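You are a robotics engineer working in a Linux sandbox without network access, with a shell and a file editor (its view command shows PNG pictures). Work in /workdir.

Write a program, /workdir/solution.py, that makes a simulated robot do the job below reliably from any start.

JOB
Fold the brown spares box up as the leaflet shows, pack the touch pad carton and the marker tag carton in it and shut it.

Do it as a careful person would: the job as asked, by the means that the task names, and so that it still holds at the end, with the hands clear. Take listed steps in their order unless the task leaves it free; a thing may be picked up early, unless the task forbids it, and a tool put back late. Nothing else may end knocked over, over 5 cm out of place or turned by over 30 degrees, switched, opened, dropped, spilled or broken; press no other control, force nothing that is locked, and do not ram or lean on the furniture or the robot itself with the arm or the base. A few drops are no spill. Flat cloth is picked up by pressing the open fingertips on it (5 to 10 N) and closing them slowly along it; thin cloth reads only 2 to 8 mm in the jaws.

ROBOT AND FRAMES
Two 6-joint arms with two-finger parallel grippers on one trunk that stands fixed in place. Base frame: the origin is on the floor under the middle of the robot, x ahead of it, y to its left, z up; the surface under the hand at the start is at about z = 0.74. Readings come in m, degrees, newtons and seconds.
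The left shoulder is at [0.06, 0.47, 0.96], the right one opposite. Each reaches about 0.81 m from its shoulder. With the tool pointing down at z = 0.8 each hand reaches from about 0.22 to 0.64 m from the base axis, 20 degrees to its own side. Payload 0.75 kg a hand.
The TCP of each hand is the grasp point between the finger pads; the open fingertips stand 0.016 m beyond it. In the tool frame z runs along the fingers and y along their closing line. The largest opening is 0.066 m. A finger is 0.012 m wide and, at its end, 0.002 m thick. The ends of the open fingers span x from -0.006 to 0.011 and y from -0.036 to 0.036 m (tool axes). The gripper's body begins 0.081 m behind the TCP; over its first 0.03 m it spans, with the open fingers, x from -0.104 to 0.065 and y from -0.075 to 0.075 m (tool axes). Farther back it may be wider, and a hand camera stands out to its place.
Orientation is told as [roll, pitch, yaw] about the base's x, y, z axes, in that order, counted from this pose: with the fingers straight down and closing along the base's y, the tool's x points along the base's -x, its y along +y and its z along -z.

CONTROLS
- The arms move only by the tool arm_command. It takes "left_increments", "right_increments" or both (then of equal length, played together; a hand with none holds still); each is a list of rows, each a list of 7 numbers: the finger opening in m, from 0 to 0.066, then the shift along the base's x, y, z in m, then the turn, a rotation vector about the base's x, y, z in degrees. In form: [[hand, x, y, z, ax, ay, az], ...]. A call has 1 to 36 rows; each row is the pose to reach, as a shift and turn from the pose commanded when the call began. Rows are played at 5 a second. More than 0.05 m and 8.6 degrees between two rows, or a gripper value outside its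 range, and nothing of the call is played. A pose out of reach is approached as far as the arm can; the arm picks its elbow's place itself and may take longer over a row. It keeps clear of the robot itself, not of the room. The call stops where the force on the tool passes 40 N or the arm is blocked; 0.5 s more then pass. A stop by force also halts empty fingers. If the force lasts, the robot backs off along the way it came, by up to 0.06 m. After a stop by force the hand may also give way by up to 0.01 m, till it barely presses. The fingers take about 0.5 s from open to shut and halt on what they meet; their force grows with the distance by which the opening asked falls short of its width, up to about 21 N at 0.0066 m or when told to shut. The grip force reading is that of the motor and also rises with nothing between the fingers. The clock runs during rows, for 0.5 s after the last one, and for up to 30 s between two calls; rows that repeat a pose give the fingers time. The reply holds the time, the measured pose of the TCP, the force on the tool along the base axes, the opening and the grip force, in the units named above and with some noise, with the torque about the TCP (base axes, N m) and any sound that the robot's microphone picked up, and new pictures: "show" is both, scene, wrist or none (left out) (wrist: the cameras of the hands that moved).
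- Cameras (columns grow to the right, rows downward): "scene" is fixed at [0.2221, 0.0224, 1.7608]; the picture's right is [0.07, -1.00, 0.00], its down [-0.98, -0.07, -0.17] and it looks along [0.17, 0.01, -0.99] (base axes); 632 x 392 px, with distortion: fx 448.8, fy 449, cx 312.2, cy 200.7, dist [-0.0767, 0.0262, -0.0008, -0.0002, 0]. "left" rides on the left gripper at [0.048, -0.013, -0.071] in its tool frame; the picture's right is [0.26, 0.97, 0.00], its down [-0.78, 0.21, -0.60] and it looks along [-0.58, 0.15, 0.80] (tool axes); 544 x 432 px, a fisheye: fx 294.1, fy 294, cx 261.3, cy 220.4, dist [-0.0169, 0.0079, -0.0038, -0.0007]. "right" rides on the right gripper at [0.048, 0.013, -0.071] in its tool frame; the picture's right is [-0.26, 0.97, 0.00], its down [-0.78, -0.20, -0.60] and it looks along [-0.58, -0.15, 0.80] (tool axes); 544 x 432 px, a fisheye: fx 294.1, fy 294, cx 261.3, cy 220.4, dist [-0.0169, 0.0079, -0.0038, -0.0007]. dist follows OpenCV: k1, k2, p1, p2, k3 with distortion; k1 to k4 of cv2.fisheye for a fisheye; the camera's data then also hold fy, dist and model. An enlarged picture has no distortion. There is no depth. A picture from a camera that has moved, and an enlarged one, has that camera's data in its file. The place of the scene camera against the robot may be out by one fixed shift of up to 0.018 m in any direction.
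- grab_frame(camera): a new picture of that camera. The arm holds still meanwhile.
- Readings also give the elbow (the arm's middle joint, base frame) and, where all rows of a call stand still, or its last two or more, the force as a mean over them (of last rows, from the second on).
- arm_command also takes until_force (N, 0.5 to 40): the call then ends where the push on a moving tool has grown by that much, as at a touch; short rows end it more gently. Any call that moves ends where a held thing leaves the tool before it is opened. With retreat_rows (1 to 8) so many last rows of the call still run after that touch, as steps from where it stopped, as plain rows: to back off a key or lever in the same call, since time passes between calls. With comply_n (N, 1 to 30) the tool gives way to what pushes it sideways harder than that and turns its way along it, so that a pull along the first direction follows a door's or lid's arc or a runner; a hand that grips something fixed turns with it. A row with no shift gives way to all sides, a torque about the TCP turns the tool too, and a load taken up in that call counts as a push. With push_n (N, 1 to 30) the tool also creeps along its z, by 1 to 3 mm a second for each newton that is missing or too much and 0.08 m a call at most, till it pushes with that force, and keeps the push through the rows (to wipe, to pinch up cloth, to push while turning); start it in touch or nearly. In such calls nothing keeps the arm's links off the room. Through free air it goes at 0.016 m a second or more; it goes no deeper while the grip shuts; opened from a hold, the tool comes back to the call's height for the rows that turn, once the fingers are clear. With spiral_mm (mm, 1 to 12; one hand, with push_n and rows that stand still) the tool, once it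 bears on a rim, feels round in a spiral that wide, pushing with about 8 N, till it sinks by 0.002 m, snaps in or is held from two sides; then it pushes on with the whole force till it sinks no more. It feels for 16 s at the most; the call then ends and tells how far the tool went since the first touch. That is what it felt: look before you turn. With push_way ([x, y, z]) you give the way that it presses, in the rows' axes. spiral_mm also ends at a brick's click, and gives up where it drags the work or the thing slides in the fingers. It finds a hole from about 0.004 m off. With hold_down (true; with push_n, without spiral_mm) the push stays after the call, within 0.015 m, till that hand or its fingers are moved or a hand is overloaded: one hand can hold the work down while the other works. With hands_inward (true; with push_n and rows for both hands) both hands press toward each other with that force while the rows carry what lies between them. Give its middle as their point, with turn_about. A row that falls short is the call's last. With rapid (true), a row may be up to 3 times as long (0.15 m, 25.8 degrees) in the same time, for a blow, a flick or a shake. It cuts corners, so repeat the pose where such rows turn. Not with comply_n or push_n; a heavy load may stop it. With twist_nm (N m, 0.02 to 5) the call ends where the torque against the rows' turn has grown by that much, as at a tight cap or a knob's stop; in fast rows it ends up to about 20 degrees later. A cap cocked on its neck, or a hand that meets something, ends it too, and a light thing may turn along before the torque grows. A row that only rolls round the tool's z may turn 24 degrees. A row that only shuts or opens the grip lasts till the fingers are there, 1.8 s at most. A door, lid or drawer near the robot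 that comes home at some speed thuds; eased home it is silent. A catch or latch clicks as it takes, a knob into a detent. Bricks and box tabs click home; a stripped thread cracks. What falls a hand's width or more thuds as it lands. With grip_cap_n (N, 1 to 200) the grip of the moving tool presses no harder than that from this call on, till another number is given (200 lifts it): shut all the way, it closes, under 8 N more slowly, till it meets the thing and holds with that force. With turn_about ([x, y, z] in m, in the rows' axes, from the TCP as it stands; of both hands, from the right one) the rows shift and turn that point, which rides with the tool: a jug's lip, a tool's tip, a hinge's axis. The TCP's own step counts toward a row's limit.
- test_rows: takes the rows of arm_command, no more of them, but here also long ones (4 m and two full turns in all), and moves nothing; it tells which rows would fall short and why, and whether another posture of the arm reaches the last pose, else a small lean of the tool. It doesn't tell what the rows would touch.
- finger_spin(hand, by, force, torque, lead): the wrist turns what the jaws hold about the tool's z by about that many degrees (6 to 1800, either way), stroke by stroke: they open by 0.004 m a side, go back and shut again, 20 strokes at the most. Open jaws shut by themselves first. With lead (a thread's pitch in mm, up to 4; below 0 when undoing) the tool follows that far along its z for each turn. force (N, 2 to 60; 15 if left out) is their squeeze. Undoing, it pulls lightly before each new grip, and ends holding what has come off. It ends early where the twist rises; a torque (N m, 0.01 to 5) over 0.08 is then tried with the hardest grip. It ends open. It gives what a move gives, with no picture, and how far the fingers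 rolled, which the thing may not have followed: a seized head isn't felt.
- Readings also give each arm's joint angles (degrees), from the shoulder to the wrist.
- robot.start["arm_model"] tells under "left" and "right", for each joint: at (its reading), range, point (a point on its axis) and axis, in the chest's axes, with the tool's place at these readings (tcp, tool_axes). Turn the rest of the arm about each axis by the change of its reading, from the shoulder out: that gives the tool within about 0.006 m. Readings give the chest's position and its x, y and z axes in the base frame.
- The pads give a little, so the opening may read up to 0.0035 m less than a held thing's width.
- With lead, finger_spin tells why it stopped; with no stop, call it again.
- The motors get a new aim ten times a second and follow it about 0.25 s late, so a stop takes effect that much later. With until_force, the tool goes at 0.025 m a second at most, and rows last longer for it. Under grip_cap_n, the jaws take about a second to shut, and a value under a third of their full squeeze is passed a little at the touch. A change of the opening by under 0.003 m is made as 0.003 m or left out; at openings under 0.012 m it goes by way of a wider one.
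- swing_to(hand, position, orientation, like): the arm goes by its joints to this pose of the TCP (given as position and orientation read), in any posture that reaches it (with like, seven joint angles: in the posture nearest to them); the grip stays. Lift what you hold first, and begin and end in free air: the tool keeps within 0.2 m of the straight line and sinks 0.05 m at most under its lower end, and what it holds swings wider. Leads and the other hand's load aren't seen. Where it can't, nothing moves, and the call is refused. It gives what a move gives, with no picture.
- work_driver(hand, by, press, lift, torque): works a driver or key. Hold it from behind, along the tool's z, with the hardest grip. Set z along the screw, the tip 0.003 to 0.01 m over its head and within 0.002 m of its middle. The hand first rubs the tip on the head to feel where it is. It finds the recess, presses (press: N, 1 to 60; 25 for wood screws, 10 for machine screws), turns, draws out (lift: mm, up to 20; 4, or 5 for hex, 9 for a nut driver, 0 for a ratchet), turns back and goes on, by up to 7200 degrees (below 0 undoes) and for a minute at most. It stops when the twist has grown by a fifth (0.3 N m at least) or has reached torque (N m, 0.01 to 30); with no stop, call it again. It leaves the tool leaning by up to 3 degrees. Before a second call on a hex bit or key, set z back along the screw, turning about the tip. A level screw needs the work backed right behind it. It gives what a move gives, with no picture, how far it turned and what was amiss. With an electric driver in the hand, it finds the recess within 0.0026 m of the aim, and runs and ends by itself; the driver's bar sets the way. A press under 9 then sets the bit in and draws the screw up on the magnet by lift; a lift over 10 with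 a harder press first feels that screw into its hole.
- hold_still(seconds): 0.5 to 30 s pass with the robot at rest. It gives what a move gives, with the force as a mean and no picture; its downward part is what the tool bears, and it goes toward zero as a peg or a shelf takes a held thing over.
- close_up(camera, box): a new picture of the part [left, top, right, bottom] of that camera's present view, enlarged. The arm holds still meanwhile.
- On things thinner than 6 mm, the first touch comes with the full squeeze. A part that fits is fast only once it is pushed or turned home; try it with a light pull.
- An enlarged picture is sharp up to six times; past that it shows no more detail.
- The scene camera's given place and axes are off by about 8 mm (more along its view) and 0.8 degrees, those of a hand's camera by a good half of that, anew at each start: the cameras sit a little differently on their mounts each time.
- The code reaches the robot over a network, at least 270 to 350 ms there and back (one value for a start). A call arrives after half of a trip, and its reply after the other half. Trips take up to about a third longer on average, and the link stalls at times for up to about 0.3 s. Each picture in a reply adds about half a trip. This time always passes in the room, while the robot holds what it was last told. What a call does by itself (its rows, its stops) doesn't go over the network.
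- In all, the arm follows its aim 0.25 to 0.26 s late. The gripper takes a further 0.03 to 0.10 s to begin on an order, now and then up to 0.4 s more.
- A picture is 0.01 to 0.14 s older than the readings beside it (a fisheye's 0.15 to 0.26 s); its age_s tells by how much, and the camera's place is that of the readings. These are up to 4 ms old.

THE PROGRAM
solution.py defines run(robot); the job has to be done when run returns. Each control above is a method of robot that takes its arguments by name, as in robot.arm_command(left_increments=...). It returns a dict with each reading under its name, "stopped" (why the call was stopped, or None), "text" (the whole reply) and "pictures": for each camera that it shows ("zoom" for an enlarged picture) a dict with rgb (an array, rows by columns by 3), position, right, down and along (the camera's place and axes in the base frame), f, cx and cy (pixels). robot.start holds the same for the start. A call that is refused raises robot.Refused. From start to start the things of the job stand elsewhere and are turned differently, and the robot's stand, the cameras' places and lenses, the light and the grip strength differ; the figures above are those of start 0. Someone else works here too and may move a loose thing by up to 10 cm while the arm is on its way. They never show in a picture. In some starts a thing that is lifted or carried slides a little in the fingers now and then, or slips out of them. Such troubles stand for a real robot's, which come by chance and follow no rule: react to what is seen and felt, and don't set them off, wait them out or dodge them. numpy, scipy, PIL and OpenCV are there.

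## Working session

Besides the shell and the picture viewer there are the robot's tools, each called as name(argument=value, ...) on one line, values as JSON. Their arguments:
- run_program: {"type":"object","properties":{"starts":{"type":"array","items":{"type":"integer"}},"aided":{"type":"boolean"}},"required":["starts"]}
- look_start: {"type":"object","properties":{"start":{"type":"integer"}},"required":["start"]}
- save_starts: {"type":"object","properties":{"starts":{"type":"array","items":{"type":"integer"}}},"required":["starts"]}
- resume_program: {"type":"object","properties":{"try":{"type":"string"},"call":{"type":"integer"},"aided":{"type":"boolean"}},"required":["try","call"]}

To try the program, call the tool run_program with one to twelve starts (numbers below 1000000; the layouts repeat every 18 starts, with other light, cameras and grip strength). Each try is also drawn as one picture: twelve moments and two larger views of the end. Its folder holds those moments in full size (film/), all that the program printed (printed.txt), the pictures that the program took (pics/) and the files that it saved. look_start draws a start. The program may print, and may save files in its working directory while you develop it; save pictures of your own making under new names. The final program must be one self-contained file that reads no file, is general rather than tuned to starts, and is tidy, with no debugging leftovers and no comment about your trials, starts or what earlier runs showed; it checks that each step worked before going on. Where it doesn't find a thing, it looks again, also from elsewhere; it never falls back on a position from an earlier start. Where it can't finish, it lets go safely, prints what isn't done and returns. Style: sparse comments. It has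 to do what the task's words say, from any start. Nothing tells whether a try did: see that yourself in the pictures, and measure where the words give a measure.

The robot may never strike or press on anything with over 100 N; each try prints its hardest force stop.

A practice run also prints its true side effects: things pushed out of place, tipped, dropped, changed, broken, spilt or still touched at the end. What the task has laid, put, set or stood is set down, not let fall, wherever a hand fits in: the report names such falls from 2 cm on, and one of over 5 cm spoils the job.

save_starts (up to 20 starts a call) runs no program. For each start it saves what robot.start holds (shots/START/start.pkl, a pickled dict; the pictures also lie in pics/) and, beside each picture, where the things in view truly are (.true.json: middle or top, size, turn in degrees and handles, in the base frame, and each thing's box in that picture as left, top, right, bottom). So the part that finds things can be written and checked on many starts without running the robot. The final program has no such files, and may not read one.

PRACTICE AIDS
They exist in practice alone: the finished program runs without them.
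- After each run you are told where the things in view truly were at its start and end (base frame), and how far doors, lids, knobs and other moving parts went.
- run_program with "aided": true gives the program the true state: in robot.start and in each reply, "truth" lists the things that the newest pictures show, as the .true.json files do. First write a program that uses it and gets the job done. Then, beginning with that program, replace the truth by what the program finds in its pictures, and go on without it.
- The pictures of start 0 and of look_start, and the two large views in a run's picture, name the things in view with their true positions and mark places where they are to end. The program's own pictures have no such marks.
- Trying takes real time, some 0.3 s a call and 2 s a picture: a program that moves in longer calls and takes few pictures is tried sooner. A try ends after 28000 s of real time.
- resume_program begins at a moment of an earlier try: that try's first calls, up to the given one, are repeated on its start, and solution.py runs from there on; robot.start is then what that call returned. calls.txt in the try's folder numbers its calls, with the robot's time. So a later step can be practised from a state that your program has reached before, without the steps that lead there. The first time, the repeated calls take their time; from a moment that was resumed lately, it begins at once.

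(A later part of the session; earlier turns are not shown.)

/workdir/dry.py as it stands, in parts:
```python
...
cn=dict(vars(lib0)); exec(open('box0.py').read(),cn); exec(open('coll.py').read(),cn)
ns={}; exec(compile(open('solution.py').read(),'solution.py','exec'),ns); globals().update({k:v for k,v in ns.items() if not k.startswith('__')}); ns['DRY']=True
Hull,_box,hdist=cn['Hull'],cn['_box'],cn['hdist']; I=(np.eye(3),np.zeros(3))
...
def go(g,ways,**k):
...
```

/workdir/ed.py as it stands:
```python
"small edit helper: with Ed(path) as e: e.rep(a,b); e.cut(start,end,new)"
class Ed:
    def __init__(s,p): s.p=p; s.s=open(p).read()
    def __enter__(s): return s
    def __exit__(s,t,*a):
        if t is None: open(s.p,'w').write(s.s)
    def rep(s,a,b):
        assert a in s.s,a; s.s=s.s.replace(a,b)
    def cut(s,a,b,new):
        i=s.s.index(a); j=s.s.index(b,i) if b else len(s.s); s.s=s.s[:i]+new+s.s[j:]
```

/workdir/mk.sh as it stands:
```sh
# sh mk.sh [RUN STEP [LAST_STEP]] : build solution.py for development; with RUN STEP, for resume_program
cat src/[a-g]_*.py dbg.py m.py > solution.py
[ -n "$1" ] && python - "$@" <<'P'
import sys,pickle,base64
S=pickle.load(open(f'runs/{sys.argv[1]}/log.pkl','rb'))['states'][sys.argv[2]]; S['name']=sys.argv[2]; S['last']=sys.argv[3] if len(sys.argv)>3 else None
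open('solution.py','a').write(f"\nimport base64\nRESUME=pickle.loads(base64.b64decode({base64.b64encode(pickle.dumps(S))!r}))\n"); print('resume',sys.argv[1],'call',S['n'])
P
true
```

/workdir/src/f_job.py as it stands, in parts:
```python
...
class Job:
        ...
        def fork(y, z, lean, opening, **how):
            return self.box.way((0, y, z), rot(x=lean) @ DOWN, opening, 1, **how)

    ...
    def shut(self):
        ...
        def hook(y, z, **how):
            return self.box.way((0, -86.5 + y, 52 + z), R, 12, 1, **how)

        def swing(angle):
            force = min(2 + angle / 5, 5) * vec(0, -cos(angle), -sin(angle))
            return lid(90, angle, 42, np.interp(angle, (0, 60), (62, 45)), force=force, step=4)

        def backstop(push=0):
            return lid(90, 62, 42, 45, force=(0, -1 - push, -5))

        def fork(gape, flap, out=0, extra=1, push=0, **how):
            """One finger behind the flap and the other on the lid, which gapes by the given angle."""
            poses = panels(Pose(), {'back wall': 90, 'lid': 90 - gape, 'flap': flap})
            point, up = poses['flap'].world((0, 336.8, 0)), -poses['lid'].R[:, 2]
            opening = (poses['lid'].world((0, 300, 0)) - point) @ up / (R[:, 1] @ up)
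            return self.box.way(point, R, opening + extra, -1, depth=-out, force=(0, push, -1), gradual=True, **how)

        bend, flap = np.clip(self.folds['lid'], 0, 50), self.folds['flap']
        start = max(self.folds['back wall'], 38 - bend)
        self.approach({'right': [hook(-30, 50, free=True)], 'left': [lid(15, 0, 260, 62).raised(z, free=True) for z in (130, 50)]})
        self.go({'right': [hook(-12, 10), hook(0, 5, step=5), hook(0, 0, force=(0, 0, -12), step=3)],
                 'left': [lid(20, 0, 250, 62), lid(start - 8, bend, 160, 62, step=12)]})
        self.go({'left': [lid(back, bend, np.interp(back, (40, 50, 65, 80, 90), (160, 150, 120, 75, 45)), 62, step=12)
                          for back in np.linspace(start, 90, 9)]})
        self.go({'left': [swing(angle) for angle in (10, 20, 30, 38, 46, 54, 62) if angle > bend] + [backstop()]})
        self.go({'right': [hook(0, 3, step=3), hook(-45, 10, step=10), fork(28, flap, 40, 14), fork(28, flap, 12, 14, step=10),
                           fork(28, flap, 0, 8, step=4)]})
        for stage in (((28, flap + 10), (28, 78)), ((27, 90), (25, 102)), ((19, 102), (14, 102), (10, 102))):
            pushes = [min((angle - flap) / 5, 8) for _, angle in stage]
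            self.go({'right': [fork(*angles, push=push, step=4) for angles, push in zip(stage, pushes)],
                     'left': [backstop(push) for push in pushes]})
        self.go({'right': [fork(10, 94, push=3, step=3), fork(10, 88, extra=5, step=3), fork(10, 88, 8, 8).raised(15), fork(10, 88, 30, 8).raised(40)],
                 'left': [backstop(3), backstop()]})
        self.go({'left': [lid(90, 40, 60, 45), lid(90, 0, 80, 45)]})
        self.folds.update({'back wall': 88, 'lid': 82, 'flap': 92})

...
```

```bash
cd /workdir; python - <<'E'
from ed import Ed
with Ed('src/f_job.py') as e:
    e.rep("[lid(back, bend, np.interp(back,","[lid(back, bend, np.interp(back + 1.3 * bend,")
    e.rep("lid(start - 8, bend, 160, 62, step=12)","lid(start - 8, bend, 160 - bend, 62, step=12)")
E
sh mk.sh 044_start14 press
```

```text
resume 044_start14 call 209
```

resume_program(try="044_start14", call=209, aided=true)

```text
start 14: the program ran to its end; ended at 873 s after 30 calls; force stops 0; side effects: none; picture: runs/047_start14/film.png
truly, at the start (base frame, m): brown spares box middle [0.397, 0.082, 0.741], turned 64.0 degrees; touch pad carton middle [0.555, -0.218, 0.749], turned 45.0 degrees; brown spares box inside top [0.396, 0.083, 0.743], turned 64.0 degrees; marker tag carton middle [0.589, -0.059, 0.749], turned -31.0 degrees; brown spares box right side middle [0.447, 0.181, 0.741], turned to 0.0 degrees (shut 90.0, open 0.0); brown spares box right back ear middle [0.343, 0.232, 0.741], turned to 0.0 degrees (shut 90.0, open 0.0); brown spares box back wall middle [0.294, 0.134, 0.741], turned to -0.0 degrees (shut 90.0, open 0.0); brown spares box right front ear middle [0.552, 0.129, 0.741], turned to -0.0 degrees (shut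 90.0, open 0.0); brown spares box front wall middle [0.501, 0.03, 0.741], turned to -0.0 degrees (shut 90.0, open 0.0); brown spares box left side middle [0.348, -0.017, 0.741], turned to 0.0 degrees (shut 90.0, open 0.0); brown spares box right lid wing middle [0.237, 0.274, 0.741], turned to 0.0 degrees (shut 90.0, open 0.0); brown spares box left back ear middle [0.245, 0.034, 0.741], turned to 0.0 degrees (shut 90.0, open 0.0); brown spares box lid middle [0.195, 0.183, 0.741], turned to 0.0 degrees (shut 90.0, open 0.0); brown spares box wall top middle [0.525, 0.018, 0.741], turned to -0.0 degrees (shut 90.0, open 0.0); brown spares box inner wall middle [0.55, 0.006, 0.741], turned to 0.0 degrees (shut 90.0, open 0.0); brown spares box left front ear middle [0.453, -0.069, 0.741], turned to -0.0 degrees (shut 90.0, open 0.0)
truly, at the end (base frame, m): brown spares box middle [0.403, 0.012, 0.741], turned 0.0 degrees; touch pad carton middle [0.439, 0.017, 0.752], turned 180.0 degrees; brown spares box inside top [0.403, 0.013, 0.743], turned 0.0 degrees; marker tag carton middle [0.368, 0.014, 0.752], turned -180.0 degrees; brown spares box wall top middle [0.403, -0.077, 0.79], turned to 82.7 degrees (shut 90.0, open 0.0); brown spares box lid flap middle [0.404, 0.09, 0.959], turned to 44.0 degrees (shut 90.0, open 0.0); brown spares box front wall middle [0.403, -0.08, 0.766], turned to 89.4 degrees (shut 90.0, open 0.0); brown spares box inner wall middle [0.403, -0.073, 0.767], turned to 96.3 degrees (shut 90.0, open 0.0); brown spares box lid middle [0.404, 0.121, 0.862], turned to 52.4 degrees (shut 90.0, open 0.0); brown spares box left lid wing middle [0.321, 0.102, 0.862], turned to 86.7 degrees (shut 90.0, open 0.0); brown spares box left side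 middle [0.317, 0.012, 0.766], turned to 89.5 degrees (shut 90.0, open 0.0); brown spares box right lid wing middle [0.487, 0.101, 0.862], turned to 85.7 degrees (shut 90.0, open 0.0); box leaflet middle [0.624, 0.387, 0.873], turned -56.0 degrees; brown spares box right side middle [0.49, 0.011, 0.766], turned to 88.9 degrees (shut 90.0, open 0.0); brown spares box back wall middle [0.404, 0.12, 0.759], turned to 47.5 degrees (shut 90.0, open 0.0); brown spares box left back ear middle [0.344, 0.101, 0.766], turned to 88.9 degrees (shut 90.0, open 0.0)
truly, parts that move: brown spares box right side turns from 90 (shut) to 0 (open) degrees: 0 at the start, 0 to 89 on the way, 88.9 at the end; brown spares box right back ear turns from 90 (shut) to 0 (open) degrees: 0 at the start, 0 to 90.9 on the way, 88.2 at the end; brown spares box back wall turns from 90 (shut) to 0 (open) degrees: -0 at the start, -0 to 87.1 on the way, 47.5 at the end; brown spares box right front ear turns from 90 (shut) to 0 (open) degrees: -0 at the start, -0 to 89.6 on the way, 89.6 at the end; brown spares box front wall turns from 90 (shut) to 0 (open) degrees: -0 at the start, -0 to 90.5 on the way, 89.4 at the end; brown spares box left side turns from 90 (shut) to 0 (open) degrees: 0 at the start, 0 to 89.5 on the way, 89.5 at the end; brown spares box right lid wing turns from 90 (shut) to 0 (open) degrees: 0 at the start, 0 to 87.6 on the way, 85.7 at the end; brown spares box left back ear turns from 90 (shut) to 0 (open) degrees: 0 at the start, 0 to 90 on the way, 88.9 at the end
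== press #216 [397.4  23.   -0.7] Ns=90 Fs=89 NF=90 FF=90 NB=89 FB=88 fw=89 wt=83 iw=96 bw=28 lid=32 Nw=87 Fw=86 fl=37
== flap2 #223 [396.8  23.9  -0.4] Ns=90 Fs=89 NF=90 FF=90 NB=89 FB=88 fw=89 wt=82 iw=97 bw=24 lid=35 Nw=87 Fw=86 fl=55
== shut2 #235 [401.2  13.8  -0.1] Ns=90 Fs=89 NF=90 FF=90 NB=89 FB=88 fw=89 wt=83 iw=96 bw=48 lid=52 Nw=87 Fw=86 fl=44
== press2 #239 [401.2  13.8  -0.1] Ns=90 Fs=89 NF=90 FF=90 NB=89 FB=88 fw=89 wt=83 iw=96 bw=48 lid=52 Nw=87 Fw=86 fl=44
```

```bash
cd /workdir; grep -A30 "== flap2" runs/047_start14/trace.txt
```

```text
== flap2 #223 [396.8  23.9  -0.4] Ns=90 Fs=89 NF=90 FF=90 NB=89 FB=88 fw=89 wt=82 iw=97 bw=24 lid=35 Nw=87 Fw=86 fl=55
#224 t827 shut2 [396.9  23.9  -0.5] L[-29.5 403.  105.2] o55.8 F[2 1 4] R[   1.7 -120.5   97.2] o11.6 F[-6 -4  3] 
#225 t832 shut2 [396.9  23.9  -0.5] L[ -3.2 231.3  84.2] o55.8 F[-5  1  4] R[  1.  -91.2  46.3] o12.4 F[ 0 -1  8] 
#226 t838 shut2 [399.7  22.4  -1.7] L[-0.9 87.7 60.1] o56.0 F[-6  7  5] FB=91 fw=90 bw=76 lid=56
#227 t840 shut2 [399.7  22.4  -1.7] L[-5.8 76.4 48.5] o56.2 F[-6  4  6] FB=89 bw=85 lid=73 Fw=87
#228 t845 shut2 [399.7  22.5  -1.7] R[ -2.  -74.5 133.3] o28.4 F[-6 -6  3] fw=89 iw=96
#229 t847 shut2 [398.8  21.2  -1.1] L[-6.7 75.1 48. ] o55.8 F[ 3 -1 -3] R[ -7.5 -61.8 126.4] o25.4 F[-5 -6  3] lid=74
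#230 t849 shut2 [400.9  23.3   0.2] L[-7.5 74.1 47.7] o56.3 F[ 5  2 -4] R[ -5.2 -61.2 115.9] o25.7 F[ -5 -12   6] lid=77
#231 t852 shut2 [400.5  24.5  -0.1] L[-7.6 73.3 47.8] o56.3 F[ 5  1 -3] R[ -5.2 -70.1  72.1] o28.6 F[-1 -6  8] bw=87 lid=90 fl=25
#232 t854 shut2 [399.9  23.9   0.1] L[-6.2 74.8 48.1] o55.9 F[ 4 -2 -4] R[ -3.8 -99.9 129.2] o35.8 F[ 8  7 -6] bw=85 lid=74 fl=44
#233 t856 shut2 [401.3  13.8  -0.2] L[ -3.7 124.4 109.1] o55.8 F[ 9 -5 -6] bw=49 lid=54 Fw=86
#234 t859 shut2. [401.2  13.8  -0.1] L[-77.9 338.9 307.2] o65.8 F[8 0 4] R[ -76.1 -234.9  248.5] o65.8 F[8 5 0] bw=48 lid=52
== shut2 #235 [401.2  13.8  -0.1] Ns=90 Fs=89 NF=90 FF=90 NB=89 FB=88 fw=89 wt=83 iw=96 bw=48 lid=52 Nw=87 Fw=86 fl=44
#236 t863 press2 [401.3  13.8  -0.2] R[ -1.  -72.4 141.7] o29.8 F[ -8 -12  -1] 
#237 t869 press2 [401.3  13.8  -0.2] R[  1.2 -70.3 109.5] o29.8 F[ 2  2 -7] 
#238 t872 press2. [401.2  13.8  -0.1] L[-71.6 330.3 310.6] o65.8 F[-6  1 -4] R[ -67.4 -242.8  246.4] o65.8 F[9 5 1] 
== press2 #239 [401.2  13.8  -0.1] Ns=90 Fs=89 NF=90 FF=90 NB=89 FB=88 fw=89 wt=83 iw=96 bw=48 lid=52 Nw=87 Fw=86 fl=44
```

```bash
cd /workdir; for r in 043_start11 044_start17 044_start12; do echo $r; grep " shut" runs/$r/trace.txt | tail -10 | cut -c1-170; done
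```

```text
043_start11
#156 t643 shut [382.1  43.1   0.1] L[ 0.4 77.7 49.4] o56.2 F[-6  7  6] FB=90 bw=90 lid=61 Nw=87 Fw=87
#157 t648 shut [382.1  42.1   0.1] R[  0.5 -79.3 135.4] o25.1 F[-8 -8  4] fl=50
#158 t650 shut [381.4  43.5  -0.1] L[-3.  71.8 51. ] o56.2 F[-3  4 -2] R[  0.7 -71.8 123.2] o25.5 F[ -5 -11   5] bw=88 lid=67 fl=71
#159 t652 shut [381.8  43.   -0.3] L[-2.8 72.8 50.4] o56.6 F[ 1  5 -4] R[ -1.6 -62.6 111.9] o25.6 F[ -6 -11   4] bw=86 lid=70 fl=102
#160 t656 shut [380.   42.2  -1.3] L[-2.7 72.8 50.9] o56.8 F[-1  5 -2] R[ -3.4 -65.8  76.4] o27.9 F[-1 -4  6] lid=81 fl=109
#161 t658 shut [381.2  42.6  -0.4] L[-2.7 72.4 51. ] o57.0 F[ 4  2 -3] R[ -3.5 -64.1  64.6] o29.6 F[-6 -9 10] lid=85 fl=115
#162 t660 shut [382.6  31.1  -0.8] L[-3.  85.6 51.2] o56.0 F[ 1 -1 -2] R[  1.1 -87.5  73.8] o30.4 F[ 7  7 -8] fl=91
#163 t666 shut [382.3  32.8  -0.8] R[  0.1 -64.2  46.7] o30.2 F[-1  1  8] NB=91 bw=88 lid=94 fl=86
#164 t668 shut [382.2  32.8  -0.8] L[  0.2 121.8 110. ] o56.0 F[ 9 -5 -6] R[  0.6 -63.2 108.8] o30.4 F[ 1  2 -6] 
#165 t671 shut. [382.2  32.8  -0.8] L[-41.  178.6 264.8] o65.9 F[ 1 -1 -6] R[ -39.1 -100.1  214.3] o65.9 F[10 15  0] 
044_start17
#178 t663 shut [391.   39.1  -0.4] L[ -2.2 109.4  68.7] o55.7 F[-7  4  4] NB=89 FB=89 bw=85 lid=6
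#179 t667 shut [391.   39.1  -0.4] L[ 0.3 77.  49.2] o56.2 F[-6  6  7] bw=90 lid=61 Nw=87 Fw=88
#180 t672 shut [391.   39.   -0.4] R[ -0.9 -80.3 134.8] o25.4 F[-6 -6  4] lid=63
#181 t673 shut [390.1  39.7  -0.3] L[-2.5 72.2 48.4] o55.9 F[ 0  2 -2] R[ -1.5 -71.2 125.2] o25.7 F[-5 -8  5] bw=89 lid=69 fl=53
#182 t675 shut [392.3  39.3   0.6] L[-3.2 73.3 48.4] o56.9 F[ 5  3 -2] R[ -1.8 -66.  113.7] o25.9 F[ -6 -15   8] bw=85 lid=75 fl=85
#183 t678 shut [390.9  39.    0.4] L[-3.4 73.2 48.4] o56.6 F[ 4  2 -4] R[ -5.6 -68.5  70.3] o28.6 F[-6 -8  5] bw=86 lid=83 fl=106
#184 t681 shut [391.   38.    0.9] L[-1.1 74.1 49.3] o55.9 F[ 3  0 -3] R[ -2.8 -98.5 128. ] o36.2 F[ 8  6 -6] fl=91
#185 t683 shut [391.   38.    0.9] L[  3.4 112.3 109. ] o55.9 F[ 9 -4 -6] 
#186 t686 shut. [390.9  37.9   0.9] L[-65.4 333.7 309.9] o66.0 F[ 2 -1 -5] R[ -76.7 -245.4  247. ] o66.0 F[8 5 0] 
== shut #187 [390.9  37.9   0.9] Ns=89 Fs=90 NF=90 FF=90 NB=89 FB=89 fw=89 wt=83 iw=96 bw=86 lid=83 Nw=88 Fw=88 fl=91
044_start12
#174 t655 shut [401.3  41.4  -0.3] L[  0.6 108.2  69.8] o55.9 F[-6  4  5] FB=89 bw=87 lid=4
#175 t659 shut [401.3  41.5  -0.4] L[ 0.2 76.8 50.3] o56.2 F[-5  4  6] bw=90 lid=61 Nw=87 Fw=88
#176 t664 shut [401.3  41.6  -0.4] R[ -0.  -81.  134.5] o26.6 F[-7 -7  4] lid=62 fl=47
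#177 t666 shut [401.1  41.7  -0.3] L[-0.7 73.9 49.5] o55.9 F[ 3  4 -3] R[ -1.  -72.3 123.5] o26.3 F[ -5 -10   5] lid=65 fl=72
#178 t668 shut [401.2  41.3  -0.4] L[-1.1 74.4 50. ] o57.0 F[ 2  6 -4] R[ -0.9 -64.1 113.3] o26.3 F[ -6 -12   6] bw=85 lid=72 fl=96
#179 t672 shut [399.7  40.1  -0.6] L[-1.4 73.7 50.4] o56.2 F[ 6  2 -3] R[ -3.6 -65.2  71. ] o27.8 F[ 3 -2  5] bw=86 lid=82 fl=114
#180 t675 shut [399.4  40.2  -0.5] L[ 0.8 75.2 50.7] o55.9 F[ 1 -1  0] R[  2.4 -98.2 127.7] o36.6 F[ 8  7 -7] fl=91
#181 t676 shut [399.4  40.2  -0.5] L[  2.7 114.2 109.3] o55.9 F[ 8 -4 -7] 
#182 t680 shut. [399.4  40.1  -0.5] L[-72.7 330.4 308.9] o65.9 F[ 2  0 -5] R[ -67.6 -245.8  247.7] o65.5 F[8 5 0] 
== shut #183 [399.4  40.1  -0.5] Ns=89 Fs=90 NF=90 FF=90 NB=89 FB=89 fw=89 wt=84 iw=95 bw=86 lid=82 Nw=88 Fw=88 fl=91
```

```bash
cd /workdir; python - <<'E'
from ed import Ed
with Ed('src/f_job.py') as e:
    e.rep("return lid(90, angle, 42, np.interp(angle, (0, 60), (62, 45)), force=force, step=4)","return lid(90, angle, 46, np.interp(angle, (0, 54), (62, 45)), force=force, step=4)")
    e.rep("return lid(90, 62, 42, 45, force=(0, -1 - push, -5))","return lid(90, 54, 46, 45, force=(0, -1 - push, -3))")
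    e.rep("for angle in (10, 20, 30, 38, 46, 54, 62) if","for angle in (10, 20, 30, 38, 46, 54) if")
    e.cut("        self.go({'right': [hook(0, 3, step=3), hook(-45, 10","            pushes =","""        self.go({'right': [hook(0, 3, step=3), hook(-45, 10, step=10), hook(-45, 100), fork(48, flap, extra=8)]
                 + [fork(gape, flap, extra=8, step=8) for gape in (42, 36, 30)]})
        for stage in (((28, flap + 10), (27, 80)), ((26, 92), (24, 102)), ((19, 102), (14, 102), (10, 102))):
""")
E
sh mk.sh 044_start14 press; FROM=flap python dry.py 14
```

```text
resume 044_start14 call 209Traceback (most recent call last):
  File "/workdir/dry.py", line 78, in <module>
    with contextlib.redirect_stdout(io.StringIO()): ns['run'](m)
                                                    ~~~~~~~~~^^^
  File "solution.py", line 1284, in run
    try: main(Spy(robot))
         ~~~~^^^^^^^^^^^^
  File "solution.py", line 1305, in main
    j.drag(); j.survey(); j.folds.update({k:88 for k in CREASES}); j.folds.update({'back wall':38,'lid':0,'flap':56 if SKIP!='flap' else 0}); steps=steps[names.index(SKIP):]
    ~~~~~~^^
  File "solution.py", line 839, in drag
    self.approach({hand: [press(hand, self.box.world(spots[hand]), 85, free=True)] for hand in HANDS})
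    ~~~~~~~~~~~~~^^^^^^^^^^^^^^^^^^^^^^^^^^^^^^^^^^^^^^^^^^^^^^^^^^^^^^^^^^^^^^^^^^^^^^^^^^^^^^^^^^^^^
  File "solution.py", line 812, in approach
    pictures = self.eyes.from_hands(ways, cap=200)
  File "solution.py", line 678, in from_hands
    self.arms.go({hand: [*own[:-1], replace(own[-1], wait=2)] for hand, own in ways.items()}, show=True, **options)
    ~~~~~~~~~~~~^^^^^^^^^^^^^^^^^^^^^^^^^^^^^^^^^^^^^^^^^^^^^^^^^^^^^^^^^^^^^^^^^^^^^^^^^^^^^^^^^^^^^^^^^^^^^^^^^^^
  File "/workdir/dry.py", line 56, in go
    go0(g,ways,**k)
    ~~~^^^^^^^^^^^^
  File "solution.py", line 337, in go
    stop = self.play(rows, **options, **({'show': 'wrist'} if show and not todo else {}))
  File "solution.py", line 321, in play
    self.reply = self.robot.arm_command(**options)
                 ~~~~~~~~~~~~~~~~~~~~~~^^^^^^^^^^^
  File "solution.py", line 1238, in f
    r=getattr(s.r,k)(**kw); s.n+=1; s.truth=r.get('truth') or s.truth; s.time=r.get('time',s.time)
  File "/workdir/dry.py", line 26, in arm_command
    assert len(rows)<=36; P=last=s.c[h]
                                 ~~~^^^
KeyError: 'left'
```

```bash
cd /workdir; sed -i "s/ns\['DRY'\]=True/ns['DRY']=True; ns['RESUME']=None/" dry.py; FROM=flap python dry.py 14;  sh mk.sh 044_start14 press
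```

```text
dry done
resume 044_start14 call 20914 fetch marker tag carton [589. -59. 740.] [ 380. -180.  848.]
```

resume_program(try="044_start14", call=209, aided=true)

```text
start 14: the program ran to its end; ended at 874 s after 30 calls; force stops 0; side effects: none; picture: runs/048_start14/film.png
truly, at the start (base frame, m): brown spares box middle [0.397, 0.082, 0.741], turned 64.0 degrees; touch pad carton middle [0.555, -0.218, 0.749], turned 45.0 degrees; brown spares box inside top [0.396, 0.083, 0.743], turned 64.0 degrees; marker tag carton middle [0.589, -0.059, 0.749], turned -31.0 degrees; brown spares box right side middle [0.447, 0.181, 0.741], turned to 0.0 degrees (shut 90.0, open 0.0); brown spares box right back ear middle [0.343, 0.232, 0.741], turned to 0.0 degrees (shut 90.0, open 0.0); brown spares box back wall middle [0.294, 0.134, 0.741], turned to -0.0 degrees (shut 90.0, open 0.0); brown spares box right front ear middle [0.552, 0.129, 0.741], turned to -0.0 degrees (shut 90.0, open 0.0); brown spares box front wall middle [0.501, 0.03, 0.741], turned to -0.0 degrees (shut 90.0, open 0.0); brown spares box left side middle [0.348, -0.017, 0.741], turned to 0.0 degrees (shut 90.0, open 0.0); brown spares box right lid wing middle [0.237, 0.274, 0.741], turned to 0.0 degrees (shut 90.0, open 0.0); brown spares box left back ear middle [0.245, 0.034, 0.741], turned to 0.0 degrees (shut 90.0, open 0.0); brown spares box lid middle [0.195, 0.183, 0.741], turned to 0.0 degrees (shut 90.0, open 0.0); brown spares box wall top middle [0.525, 0.018, 0.741], turned to -0.0 degrees (shut 90.0, open 0.0); brown spares box inner wall middle [0.55, 0.006, 0.741], turned to 0.0 degrees (shut 90.0, open 0.0); brown spares box left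 front ear middle [0.453, -0.069, 0.741], turned to -0.0 degrees (shut 90.0, open 0.0)
truly, at the end (base frame, m): brown spares box middle [0.401, 0.019, 0.741], turned -1.0 degrees; brown spares box inside top [0.401, 0.021, 0.743], turned -1.0 degrees; brown spares box wall top middle [0.399, -0.069, 0.79], turned to 82.9 degrees (shut 90.0, open 0.0); brown spares box front wall middle [0.399, -0.072, 0.766], turned to 89.4 degrees (shut 90.0, open 0.0); brown spares box inner wall middle [0.399, -0.065, 0.767], turned to 96.2 degrees (shut 90.0, open 0.0); brown spares box lid flap middle [0.399, -0.061, 0.77], turned to 86.9 degrees (shut 90.0, open 0.0); brown spares box lid middle [0.401, 0.026, 0.789], turned to 92.7 degrees (shut 90.0, open 0.0); brown spares box left lid wing middle [0.319, 0.025, 0.771], turned to 87.7 degrees (shut 90.0, open 0.0); brown spares box left side middle [0.314, 0.022, 0.766], turned to 89.5 degrees (shut 90.0, open 0.0); box leaflet middle [0.624, 0.387, 0.873], turned -56.0 degrees; brown spares box right lid wing middle [0.484, 0.021, 0.771], turned to 87.7 degrees (shut 90.0, open 0.0); brown spares box right side middle [0.488, 0.017, 0.766], turned to 89.2 degrees (shut 90.0, open 0.0); brown spares box back wall middle [0.404, 0.112, 0.766], turned to 87.3 degrees (shut 90.0, open 0.0)
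truly, parts that move: brown spares box right side turns from 90 (shut) to 0 (open) degrees: 0 at the start, 0 to 89.2 on the way, 89.2 at the end; brown spares box right back ear turns from 90 (shut) to 0 (open) degrees: 0 at the start, 0 to 90.1 on the way, 89.3 at the end; brown spares box back wall turns from 90 (shut) to 0 (open) degrees: -0 at the start, -0 to 87.3 on the way, 87.3 at the end; brown spares box right front ear turns from 90 (shut) to 0 (open) degrees: -0 at the start, -0 to 89.6 on the way, 89.6 at the end; brown spares box front wall turns from 90 (shut) to 0 (open) degrees: -0 at the start, -0 to 90.5 on the way, 89.4 at the end; brown spares box left side turns from 90 (shut) to 0 (open) degrees: 0 at the start, 0 to 89.5 on the way, 89.5 at the end; brown spares box right lid wing turns from 90 (shut) to 0 (open) degrees: 0 at the start, 0 to 87.7 on the way, 87.7 at the end; brown spares box left back ear turns from 90 (shut) to 0 (open) degrees: 0 at the start, 0 to 89.4 on the way, 89.4 at the end
== press #216 [397.1  22.7  -0.8] Ns=90 Fs=89 NF=90 FF=90 NB=89 FB=88 fw=89 wt=83 iw=96 bw=28 lid=32 Nw=87 Fw=86 fl=37
== flap2 #223 [397.   23.4  -0.6] Ns=90 Fs=89 NF=90 FF=90 NB=89 FB=88 fw=89 wt=83 iw=96 bw=24 lid=35 Nw=87 Fw=86 fl=55
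== shut2 #235 [399.1  21.1  -1.3] Ns=90 Fs=89 NF=90 FF=90 NB=89 FB=89 fw=89 wt=83 iw=96 bw=86 lid=82 Nw=88 Fw=87 fl=91
== press2 #239 [399.   21.4  -1.3] Ns=90 Fs=89 NF=90 FF=90 NB=89 FB=89 fw=89 wt=83 iw=96 bw=87 lid=93 Nw=88 Fw=88 fl=87
```

```bash
cd /workdir; grep -A30 "== flap2" runs/048_start14/trace.txt
```

```text
== flap2 #223 [397.   23.4  -0.6] Ns=90 Fs=89 NF=90 FF=90 NB=89 FB=88 fw=89 wt=83 iw=96 bw=24 lid=35 Nw=87 Fw=86 fl=55
#224 t828 shut2 [397.1  23.4  -0.6] L[-29.2 402.4 104.5] o55.8 F[2 1 3] R[   1.  -120.7   96.9] o11.6 F[-5 -3  4] 
#225 t833 shut2 [397.1  23.4  -0.6] L[ -2.6 231.   84.8] o55.8 F[-5  1  3] R[ -0.7 -91.1  46. ] o12.5 F[-3 -3 10] 
#226 t838 shut2 [400.   22.5  -1.7] L[-1.6 87.5 59.6] o56.0 F[-6  7  6] FB=90 fw=90 bw=76 lid=56
#227 t840 shut2 [400.   22.4  -1.7] L[-5.  76.8 56.5] o56.0 F[-7  6  4] FB=89 bw=83 lid=66 Fw=87
#228 t846 shut2 [400.3  21.7  -1.7] R[ -1.9 -69.1 140.3] o28.4 F[1 1 4] fw=89
#229 t848 shut2 [400.1  21.7  -1.6] L[-6.9 75.9 54.9] o56.0 F[ 4 -1 -6] R[ -2. -67. 122.] o25.4 F[-6 -7  3] lid=69 fl=77
#230 t850 shut2 [399.6  20.4  -1.6] L[-7.5 75.6 56.1] o56.5 F[ 4  3 -7] R[ -3.2 -57.6 112. ] o25.8 F[-5 -8  6] fl=107
#231 t853 shut2 [397.7  20.4  -1.6] L[-7.4 74.3 57.4] o56.3 F[ 2  2 -5] R[ -5.8 -64.7  68.2] o28.1 F[-3 -6  5] bw=86 lid=83 fl=111
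#232 t856 shut2 [399.2  21.1  -1.3] L[-4.5 76.8 57.2] o55.8 F[ 6 -3 -4] R[ -1.  -96.7 126.5] o35.8 F[ 7  6 -7] fl=91
#233 t857 shut2 [399.2  21.1  -1.3] L[ -2.7 115.5 109.2] o55.8 F[ 9 -6 -6] 
#234 t860 shut2. [399.1  21.1  -1.3] L[-80.9 334.2 306.1] o65.8 F[ 5 -1  0] R[ -69.  -244.6  246.2] o65.8 F[ 7  5 -1] 
== shut2 #235 [399.1  21.1  -1.3] Ns=90 Fs=89 NF=90 FF=90 NB=89 FB=89 fw=89 wt=83 iw=96 bw=86 lid=82 Nw=88 Fw=87 fl=91
#236 t864 press2 [399.1  21.1  -1.3] R[ -2.3 -70.4 141. ] o29.8 F[ -8 -13  -1] 
#237 t870 press2 [399.   21.4  -1.3] R[ -0.1 -72.7 111.3] o29.8 F[ 2  3 -6] lid=93 fl=87
#238 t872 press2. [399.   21.4  -1.3] L[-79.2 328.9 310. ] o65.8 F[-7  1 -4] R[ -64.6 -245.5  247.9] o65.8 F[8 4 1] 
== press2 #239 [399.   21.4  -1.3] Ns=90 Fs=89 NF=90 FF=90 NB=89 FB=89 fw=89 wt=83 iw=96 bw=87 lid=93 Nw=88 Fw=88 fl=87
```

```bash
cd /workdir; sh mk.sh; python dry.py 2 9 5 2>&1 | tail
```

```text
2   roll_front:989 r:rail-touch :8
2   roll_front:990 r:rail-touch :8
5   roll_front:989 r:rail-touch :7
5   roll_front:990 r:rail-touch :7
dry done
```

run_program(starts=[2,9,5], aided=true)

```text
start 2: the program ran to its end; ended at 591 s after 159 calls; force stops 0; side effects: none; picture: runs/049_start2/film.png
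truly, at the start (base frame, m): brown spares box middle [0.493, -0.015, 0.741], turned 12.0 degrees; touch pad carton middle [0.372, -0.286, 0.749], turned -77.0 degrees; brown spares box inside top [0.492, -0.014, 0.743], turned 12.0 degrees; marker tag carton middle [0.53, -0.281, 0.749], turned -49.0 degrees; brown spares box left back ear middle [0.361, 0.074, 0.741], turned to 0.0 degrees (shut 90.0, open 0.0); brown spares box left side middle [0.384, -0.038, 0.741], turned to 0.0 degrees (shut 90.0, open 0.0); brown spares box back wall middle [0.469, 0.098, 0.741], turned to -0.0 degrees (shut 90.0, open 0.0); brown spares box left lid wing middle [0.346, 0.188, 0.741], turned to 0.0 degrees (shut 90.0, open 0.0); brown spares box left front ear middle [0.409, -0.153, 0.741], turned to -0.0 degrees (shut 90.0, open 0.0); brown spares box lid middle [0.446, 0.206, 0.741], turned to 0.0 degrees (shut 90.0, open 0.0); tennis ball middle [0.404, -0.461, 0.777], turned -119.0 degrees; brown spares box front wall middle [0.517, -0.129, 0.741], turned to -0.0 degrees (shut 90.0, open 0.0); brown spares box inner wall middle [0.528, -0.182, 0.741], turned to 0.0 degrees (shut 90.0, open 0.0); brown spares box right back ear middle [0.577, 0.12, 0.741], turned to 0.0 degrees (shut 90.0, open 0.0); brown spares box wall top middle [0.523, -0.155, 0.741], turned to -0.0 degrees (shut 90.0, open 0.0); small black dish middle [0.404, -0.461, 0.75], turned -119.0 degrees
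truly, at the end (base frame, m): brown spares box middle [0.398, 0.03, 0.741], turned -2.0 degrees; touch pad carton middle [0.372, -0.286, 0.749], turned -77.0 degrees; brown spares box inside top [0.398, 0.032, 0.743], turned -2.0 degrees; marker tag carton middle [0.53, -0.281, 0.749], turned -49.0 degrees; brown spares box lid flap middle [0.403, 0.196, 0.938], turned to 1.2 degrees (shut 90.0, open 0.0); brown spares box wall top middle [0.396, -0.058, 0.79], turned to 82.3 degrees (shut 90.0, open 0.0); brown spares box left lid wing middle [0.302, 0.185, 0.836], turned to -0.7 degrees (shut 90.0, open 0.0); brown spares box front wall middle [0.396, -0.062, 0.766], turned to 89.4 degrees (shut 90.0, open 0.0); brown spares box inner wall middle [0.396, -0.055, 0.767], turned to 96.8 degrees (shut 90.0, open 0.0); brown spares box lid middle [0.402, 0.181, 0.833], turned to 75.0 degrees (shut 90.0, open 0.0); tennis ball middle [0.404, -0.461, 0.777], turned -119.0 degrees; brown spares box right lid wing middle [0.503, 0.179, 0.836], turned to -0.7 degrees (shut 90.0, open 0.0); brown spares box left side middle [0.312, 0.032, 0.766], turned to 90.0 degrees (shut 90.0, open 0.0); small black dish middle [0.404, -0.461, 0.75], turned -119.0 degrees; brown spares box right side middle [0.485, 0.028, 0.766], turned to 89.9 degrees (shut 90.0, open 0.0); brown spares box left back ear middle [0.341, 0.12, 0.765], turned to 88.8 degrees (shut 90.0, open 0.0)
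truly, parts that move: brown spares box left back ear turns from 90 (shut) to 0 (open) degrees: 0 at the start, -25.2 to 152 on the way, 88.8 at the end; brown spares box left side turns from 90 (shut) to 0 (open) degrees: 0 at the start, 0 to 145.3 on the way, 90 at the end; brown spares box back wall turns from 90 (shut) to 0 (open) degrees: -0 at the start, -2.3 to 23.9 on the way, 6.9 at the end; brown spares box left lid wing turns from 90 (shut) to 0 (open) degrees: 0 at the start, -0.7 to 0.2 on the way, -0.7 at the end; brown spares box left front ear turns from 90 (shut) to 0 (open) degrees: -0 at the start, -25.2 to 147.2 on the way, 89.6 at the end; brown spares box lid turns from 90 (shut) to 0 (open) degrees: 0 at the start, -1.2 to 131.1 on the way, 75 at the end; brown spares box front wall turns from 90 (shut) to 0 (open) degrees: -0 at the start, -0 to 90.4 on the way, 89.4 at the end; brown spares box inner wall turns from 90 (shut) to 0 (open) degrees: 0 at the start, 0 to 109.9 on the way, 96.8 at the end
== drag #20 [413.8  47.5   5.4] 
== drag #24 [399.7  30.2  -0.7] 
  trouble the edge slipped off the finger
== prise+1 #45 [398.4  32.3  -1.3] Fs=25
  #119 ['heard: click, click']
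== back #147 [397.8  33.6  -1.2] Ns=90 Fs=90 NF=90 FF=90 NB=89 FB=88 fw=90 wt=82 iw=97 bw=7 lid=75
== back #159 [400.1  33.6  -1.5] Ns=90 Fs=90 NF=90 FF=90 NB=89 FB=88 fw=89 wt=82 iw=97 bw=7 lid=75
FAILED back

start 9: the program ran to its end; ended at 198 s after 56 calls; force stops 0; side effects: none; picture: runs/049_start9/film.png
truly, at the start (base frame, m): brown spares box middle [0.418, -0.004, 0.741], turned 13.0 degrees; touch pad carton middle [0.392, -0.257, 0.749], turned -103.0 degrees; brown spares box inside top [0.418, -0.002, 0.743], turned 13.0 degrees; marker tag carton middle [0.531, -0.261, 0.749], turned 109.0 degrees; brown spares box left side middle [0.31, -0.028, 0.741], turned to 0.0 degrees (shut 90.0, open 0.0); brown spares box left back ear middle [0.285, 0.084, 0.741], turned to 0.0 degrees (shut 90.0, open 0.0); brown spares box back wall middle [0.392, 0.109, 0.741], turned to -0.0 degrees (shut 90.0, open 0.0); brown spares box left front ear middle [0.336, -0.143, 0.741], turned to -0.0 degrees (shut 90.0, open 0.0); brown spares box front wall middle [0.443, -0.117, 0.741], turned to -0.0 degrees (shut 90.0, open 0.0); brown spares box right side middle [0.526, 0.021, 0.741], turned to 0.0 degrees (shut 90.0, open 0.0); brown spares box wall top middle [0.45, -0.143, 0.741], turned to -0.0 degrees (shut 90.0, open 0.0); brown spares box right back ear middle [0.5, 0.133, 0.741], turned to 0.0 degrees (shut 90.0, open 0.0); brown spares box inner wall middle [0.455, -0.17, 0.741], turned to 0.0 degrees (shut 90.0, open 0.0); brown spares box left lid wing middle [0.269, 0.198, 0.741], turned to 0.0 degrees (shut 90.0, open 0.0); brown spares box lid middle [0.368, 0.217, 0.741], turned to 0.0 degrees (shut 90.0, open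 0.0); brown spares box right front ear middle [0.552, -0.094, 0.741], turned to -0.0 degrees (shut 90.0, open 0.0)
truly, at the end (base frame, m): brown spares box middle [0.412, 0.028, 0.742], turned 1.0 degrees; touch pad carton middle [0.392, -0.257, 0.749], turned -103.0 degrees; brown spares box inside top [0.412, 0.029, 0.743], turned 1.0 degrees; marker tag carton middle [0.531, -0.261, 0.749], turned 109.0 degrees; brown spares box inner wall middle [0.416, -0.142, 0.742], turned to -0.0 degrees (shut 90.0, open 0.0); brown spares box wall top middle [0.415, -0.115, 0.742], turned to -0.0 degrees (shut 90.0, open 0.0); brown spares box left front ear middle [0.304, -0.092, 0.742], turned to 0.0 degrees (shut 90.0, open 0.0); brown spares box front wall middle [0.414, -0.088, 0.742], turned to 0.2 degrees (shut 90.0, open 0.0); brown spares box lid flap middle [0.404, 0.36, 0.742], turned to 0.1 degrees (shut 90.0, open 0.0); tennis ball middle [0.458, -0.449, 0.777], turned -122.0 degrees; brown spares box left lid wing middle [0.306, 0.255, 0.742], turned to 0.2 degrees (shut 90.0, open 0.0); brown spares box right front ear middle [0.525, -0.087, 0.744], turned to 0.0 degrees (shut 90.0, open 0.0); brown spares box lid middle [0.407, 0.254, 0.741], turned to 0.0 degrees (shut 90.0, open 0.0); small black dish middle [0.458, -0.449, 0.75], turned -122.0 degrees; brown spares box left side middle [0.301, 0.025, 0.742], turned to 0.2 degrees (shut 90.0, open 0.0); brown spares box right lid wing middle [0.507, 0.259, 0.742], turned to 0.2 degrees (shut 90.0, open 0.0)
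truly, parts that move: brown spares box left side turns from 90 (shut) to 0 (open) degrees: 0 at the start, 0 to 0.2 on the way, 0.2 at the end; brown spares box left back ear turns from 90 (shut) to 0 (open) degrees: 0 at the start, 0 to 0.2 on the way, 0.2 at the end; brown spares box back wall turns from 90 (shut) to 0 (open) degrees: -0 at the start, -0 to 0.2 on the way, -0 at the end; brown spares box left front ear turns from 90 (shut) to 0 (open) degrees: -0 at the start, -0 to -0 on the way, 0 at the end; brown spares box front wall turns from 90 (shut) to 0 (open) degrees: -0 at the start, -0 to 0.2 on the way, 0.2 at the end; brown spares box right side turns from 90 (shut) to 0 (open) degrees: 0 at the start, 0 to 21 on the way, 5 at the end; brown spares box wall top turns from 90 (shut) to 0 (open) degrees: -0 at the start, -0 to -0 on the way, -0 at the end; brown spares box right back ear turns from 90 (shut) to 0 (open) degrees: 0 at the start, 0 to 0.3 on the way, 0.3 at the end
== drag #19 [405.   44.8   0.5] 
== drag #23 [393.1  31.4  -0. ] 
== prise+1 #45 [405.9  29.9   1.3] 
== prise+1 #56 [409.   30.9   1.6] Fs=5
FAILED prise+1

start 5: the program ran to its end; ended at 501 s after 141 calls; force stops 1, the hardest at 40 N; side effects: none; picture: runs/049_start5/film.png
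truly, at the start (base frame, m): brown spares box middle [0.474, -0.013, 0.741], turned 14.0 degrees; touch pad carton middle [0.345, -0.232, 0.749], turned -115.0 degrees; brown spares box inside top [0.473, -0.012, 0.743], turned 14.0 degrees; marker tag carton middle [0.57, -0.271, 0.749], turned -100.0 degrees; tennis ball middle [0.348, -0.36, 0.777], turned -57.0 degrees; small black dish middle [0.348, -0.36, 0.75], turned -57.0 degrees; brown spares box left front ear middle [0.394, -0.154, 0.741], turned to -0.0 degrees (shut 90.0, open 0.0); brown spares box inner wall middle [0.514, -0.179, 0.741], turned to 0.0 degrees (shut 90.0, open 0.0); brown spares box left back ear middle [0.339, 0.072, 0.741], turned to 0.0 degrees (shut 90.0, open 0.0); brown spares box wall top middle [0.508, -0.152, 0.741], turned to -0.0 degrees (shut 90.0, open 0.0); brown spares box front wall middle [0.501, -0.126, 0.741], turned to -0.0 degrees (shut 90.0, open 0.0); brown spares box left side middle [0.366, -0.04, 0.741], turned to 0.0 degrees (shut 90.0, open 0.0); brown spares box left lid wing middle [0.321, 0.185, 0.741], turned to 0.0 degrees (shut 90.0, open 0.0); brown spares box back wall middle [0.446, 0.099, 0.741], turned to -0.0 degrees (shut 90.0, open 0.0); brown spares box lid middle [0.42, 0.206, 0.741], turned to 0.0 degrees (shut 90.0, open 0.0); brown spares box right front ear middle [0.609, -0.101, 0.741], turned to -0.0 degrees (shut 90.0, open 0.0)
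truly, at the end (base frame, m): brown spares box middle [0.433, 0.056, 0.742], turned 3.0 degrees; touch pad carton middle [0.345, -0.232, 0.749], turned -115.0 degrees; brown spares box inside top [0.433, 0.057, 0.743], turned 3.0 degrees; marker tag carton middle [0.57, -0.271, 0.749], turned -100.0 degrees; brown spares box inner wall middle [0.439, -0.045, 0.801], turned to 32.0 degrees (shut 90.0, open 0.0); brown spares box wall top middle [0.44, -0.064, 0.783], turned to 56.9 degrees (shut 90.0, open 0.0); brown spares box left front ear middle [0.372, -0.037, 0.773], turned to 88.8 degrees (shut 90.0, open 0.0); brown spares box front wall middle [0.439, -0.051, 0.761], turned to 52.2 degrees (shut 90.0, open 0.0); tennis ball middle [0.348, -0.36, 0.777], turned -57.0 degrees; brown spares box right front ear middle [0.496, -0.03, 0.766], turned to 89.4 degrees (shut 90.0, open 0.0); small black dish middle [0.348, -0.36, 0.75], turned -57.0 degrees; brown spares box left side middle [0.34, 0.051, 0.765], turned to 72.7 degrees (shut 90.0, open 0.0); brown spares box lid flap middle [0.416, 0.387, 0.742], turned to 0.1 degrees (shut 90.0, open 0.0); brown spares box lid middle [0.422, 0.282, 0.741], turned to 0.0 degrees (shut 90.0, open 0.0); brown spares box left lid wing middle [0.321, 0.28, 0.742], turned to 0.5 degrees (shut 90.0, open 0.0); brown spares box right side middle [0.52, 0.06, 0.766], turned to 88.8 degrees (shut 90.0, open 0.0)
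truly, parts that move: brown spares box left front ear turns from 90 (shut) to 0 (open) degrees: -0 at the start, -27.9 to 152.2 on the way, 88.8 at the end; brown spares box inner wall turns from 90 (shut) to 0 (open) degrees: 0 at the start, 0 to 86.1 on the way, 32 at the end; brown spares box left back ear turns from 90 (shut) to 0 (open) degrees: 0 at the start, -27.9 to 156.8 on the way, 91.2 at the end; brown spares box wall top turns from 90 (shut) to 0 (open) degrees: -0 at the start, -0 to 97.2 on the way, 56.9 at the end; brown spares box front wall turns from 90 (shut) to 0 (open) degrees: -0 at the start, -0 to 91.4 on the way, 52.2 at the end; brown spares box left side turns from 90 (shut) to 0 (open) degrees: 0 at the start, 0 to 146.5 on the way, 72.7 at the end; brown spares box left lid wing turns from 90 (shut) to 0 (open) degrees: 0 at the start, 0 to 0.5 on the way, 0.5 at the end; brown spares box back wall turns from 90 (shut) to 0 (open) degrees: -0 at the start, -0.2 to 11 on the way, -0 at the end
== drag #19 [410.8  47.8   3.4] 
== drag #23 [395.5  30.8  -0.5] 
  #106 STOP stopped in row 3 (right hand): the held thing left the tool; the commanded pose is now the
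  #107 STOP stopped in row 3 (right hand): the held thing left the tool; the commanded pose is now the
  #125 STOP stopped in row 5 (right hand): the force on the tool passed its limit at 40 N (the reading
  trouble stopped in row 5 (right hand): the force on the tool passed its limit at 40 N (the readings are from after the stop); the commanded pose is now the measured one
== front #128 [426.8  63.8   8.5] Ns=87 Fs=89 NF=89 FF=91 NB=91 FB=88 fw=52 wt=56 iw=24
== front #141 [437.6  53.2   2.7] Ns=73 Fs=89 NF=89 FF=89 NB=91 FB=87 fw=52 wt=57 iw=32
FAILED front
```

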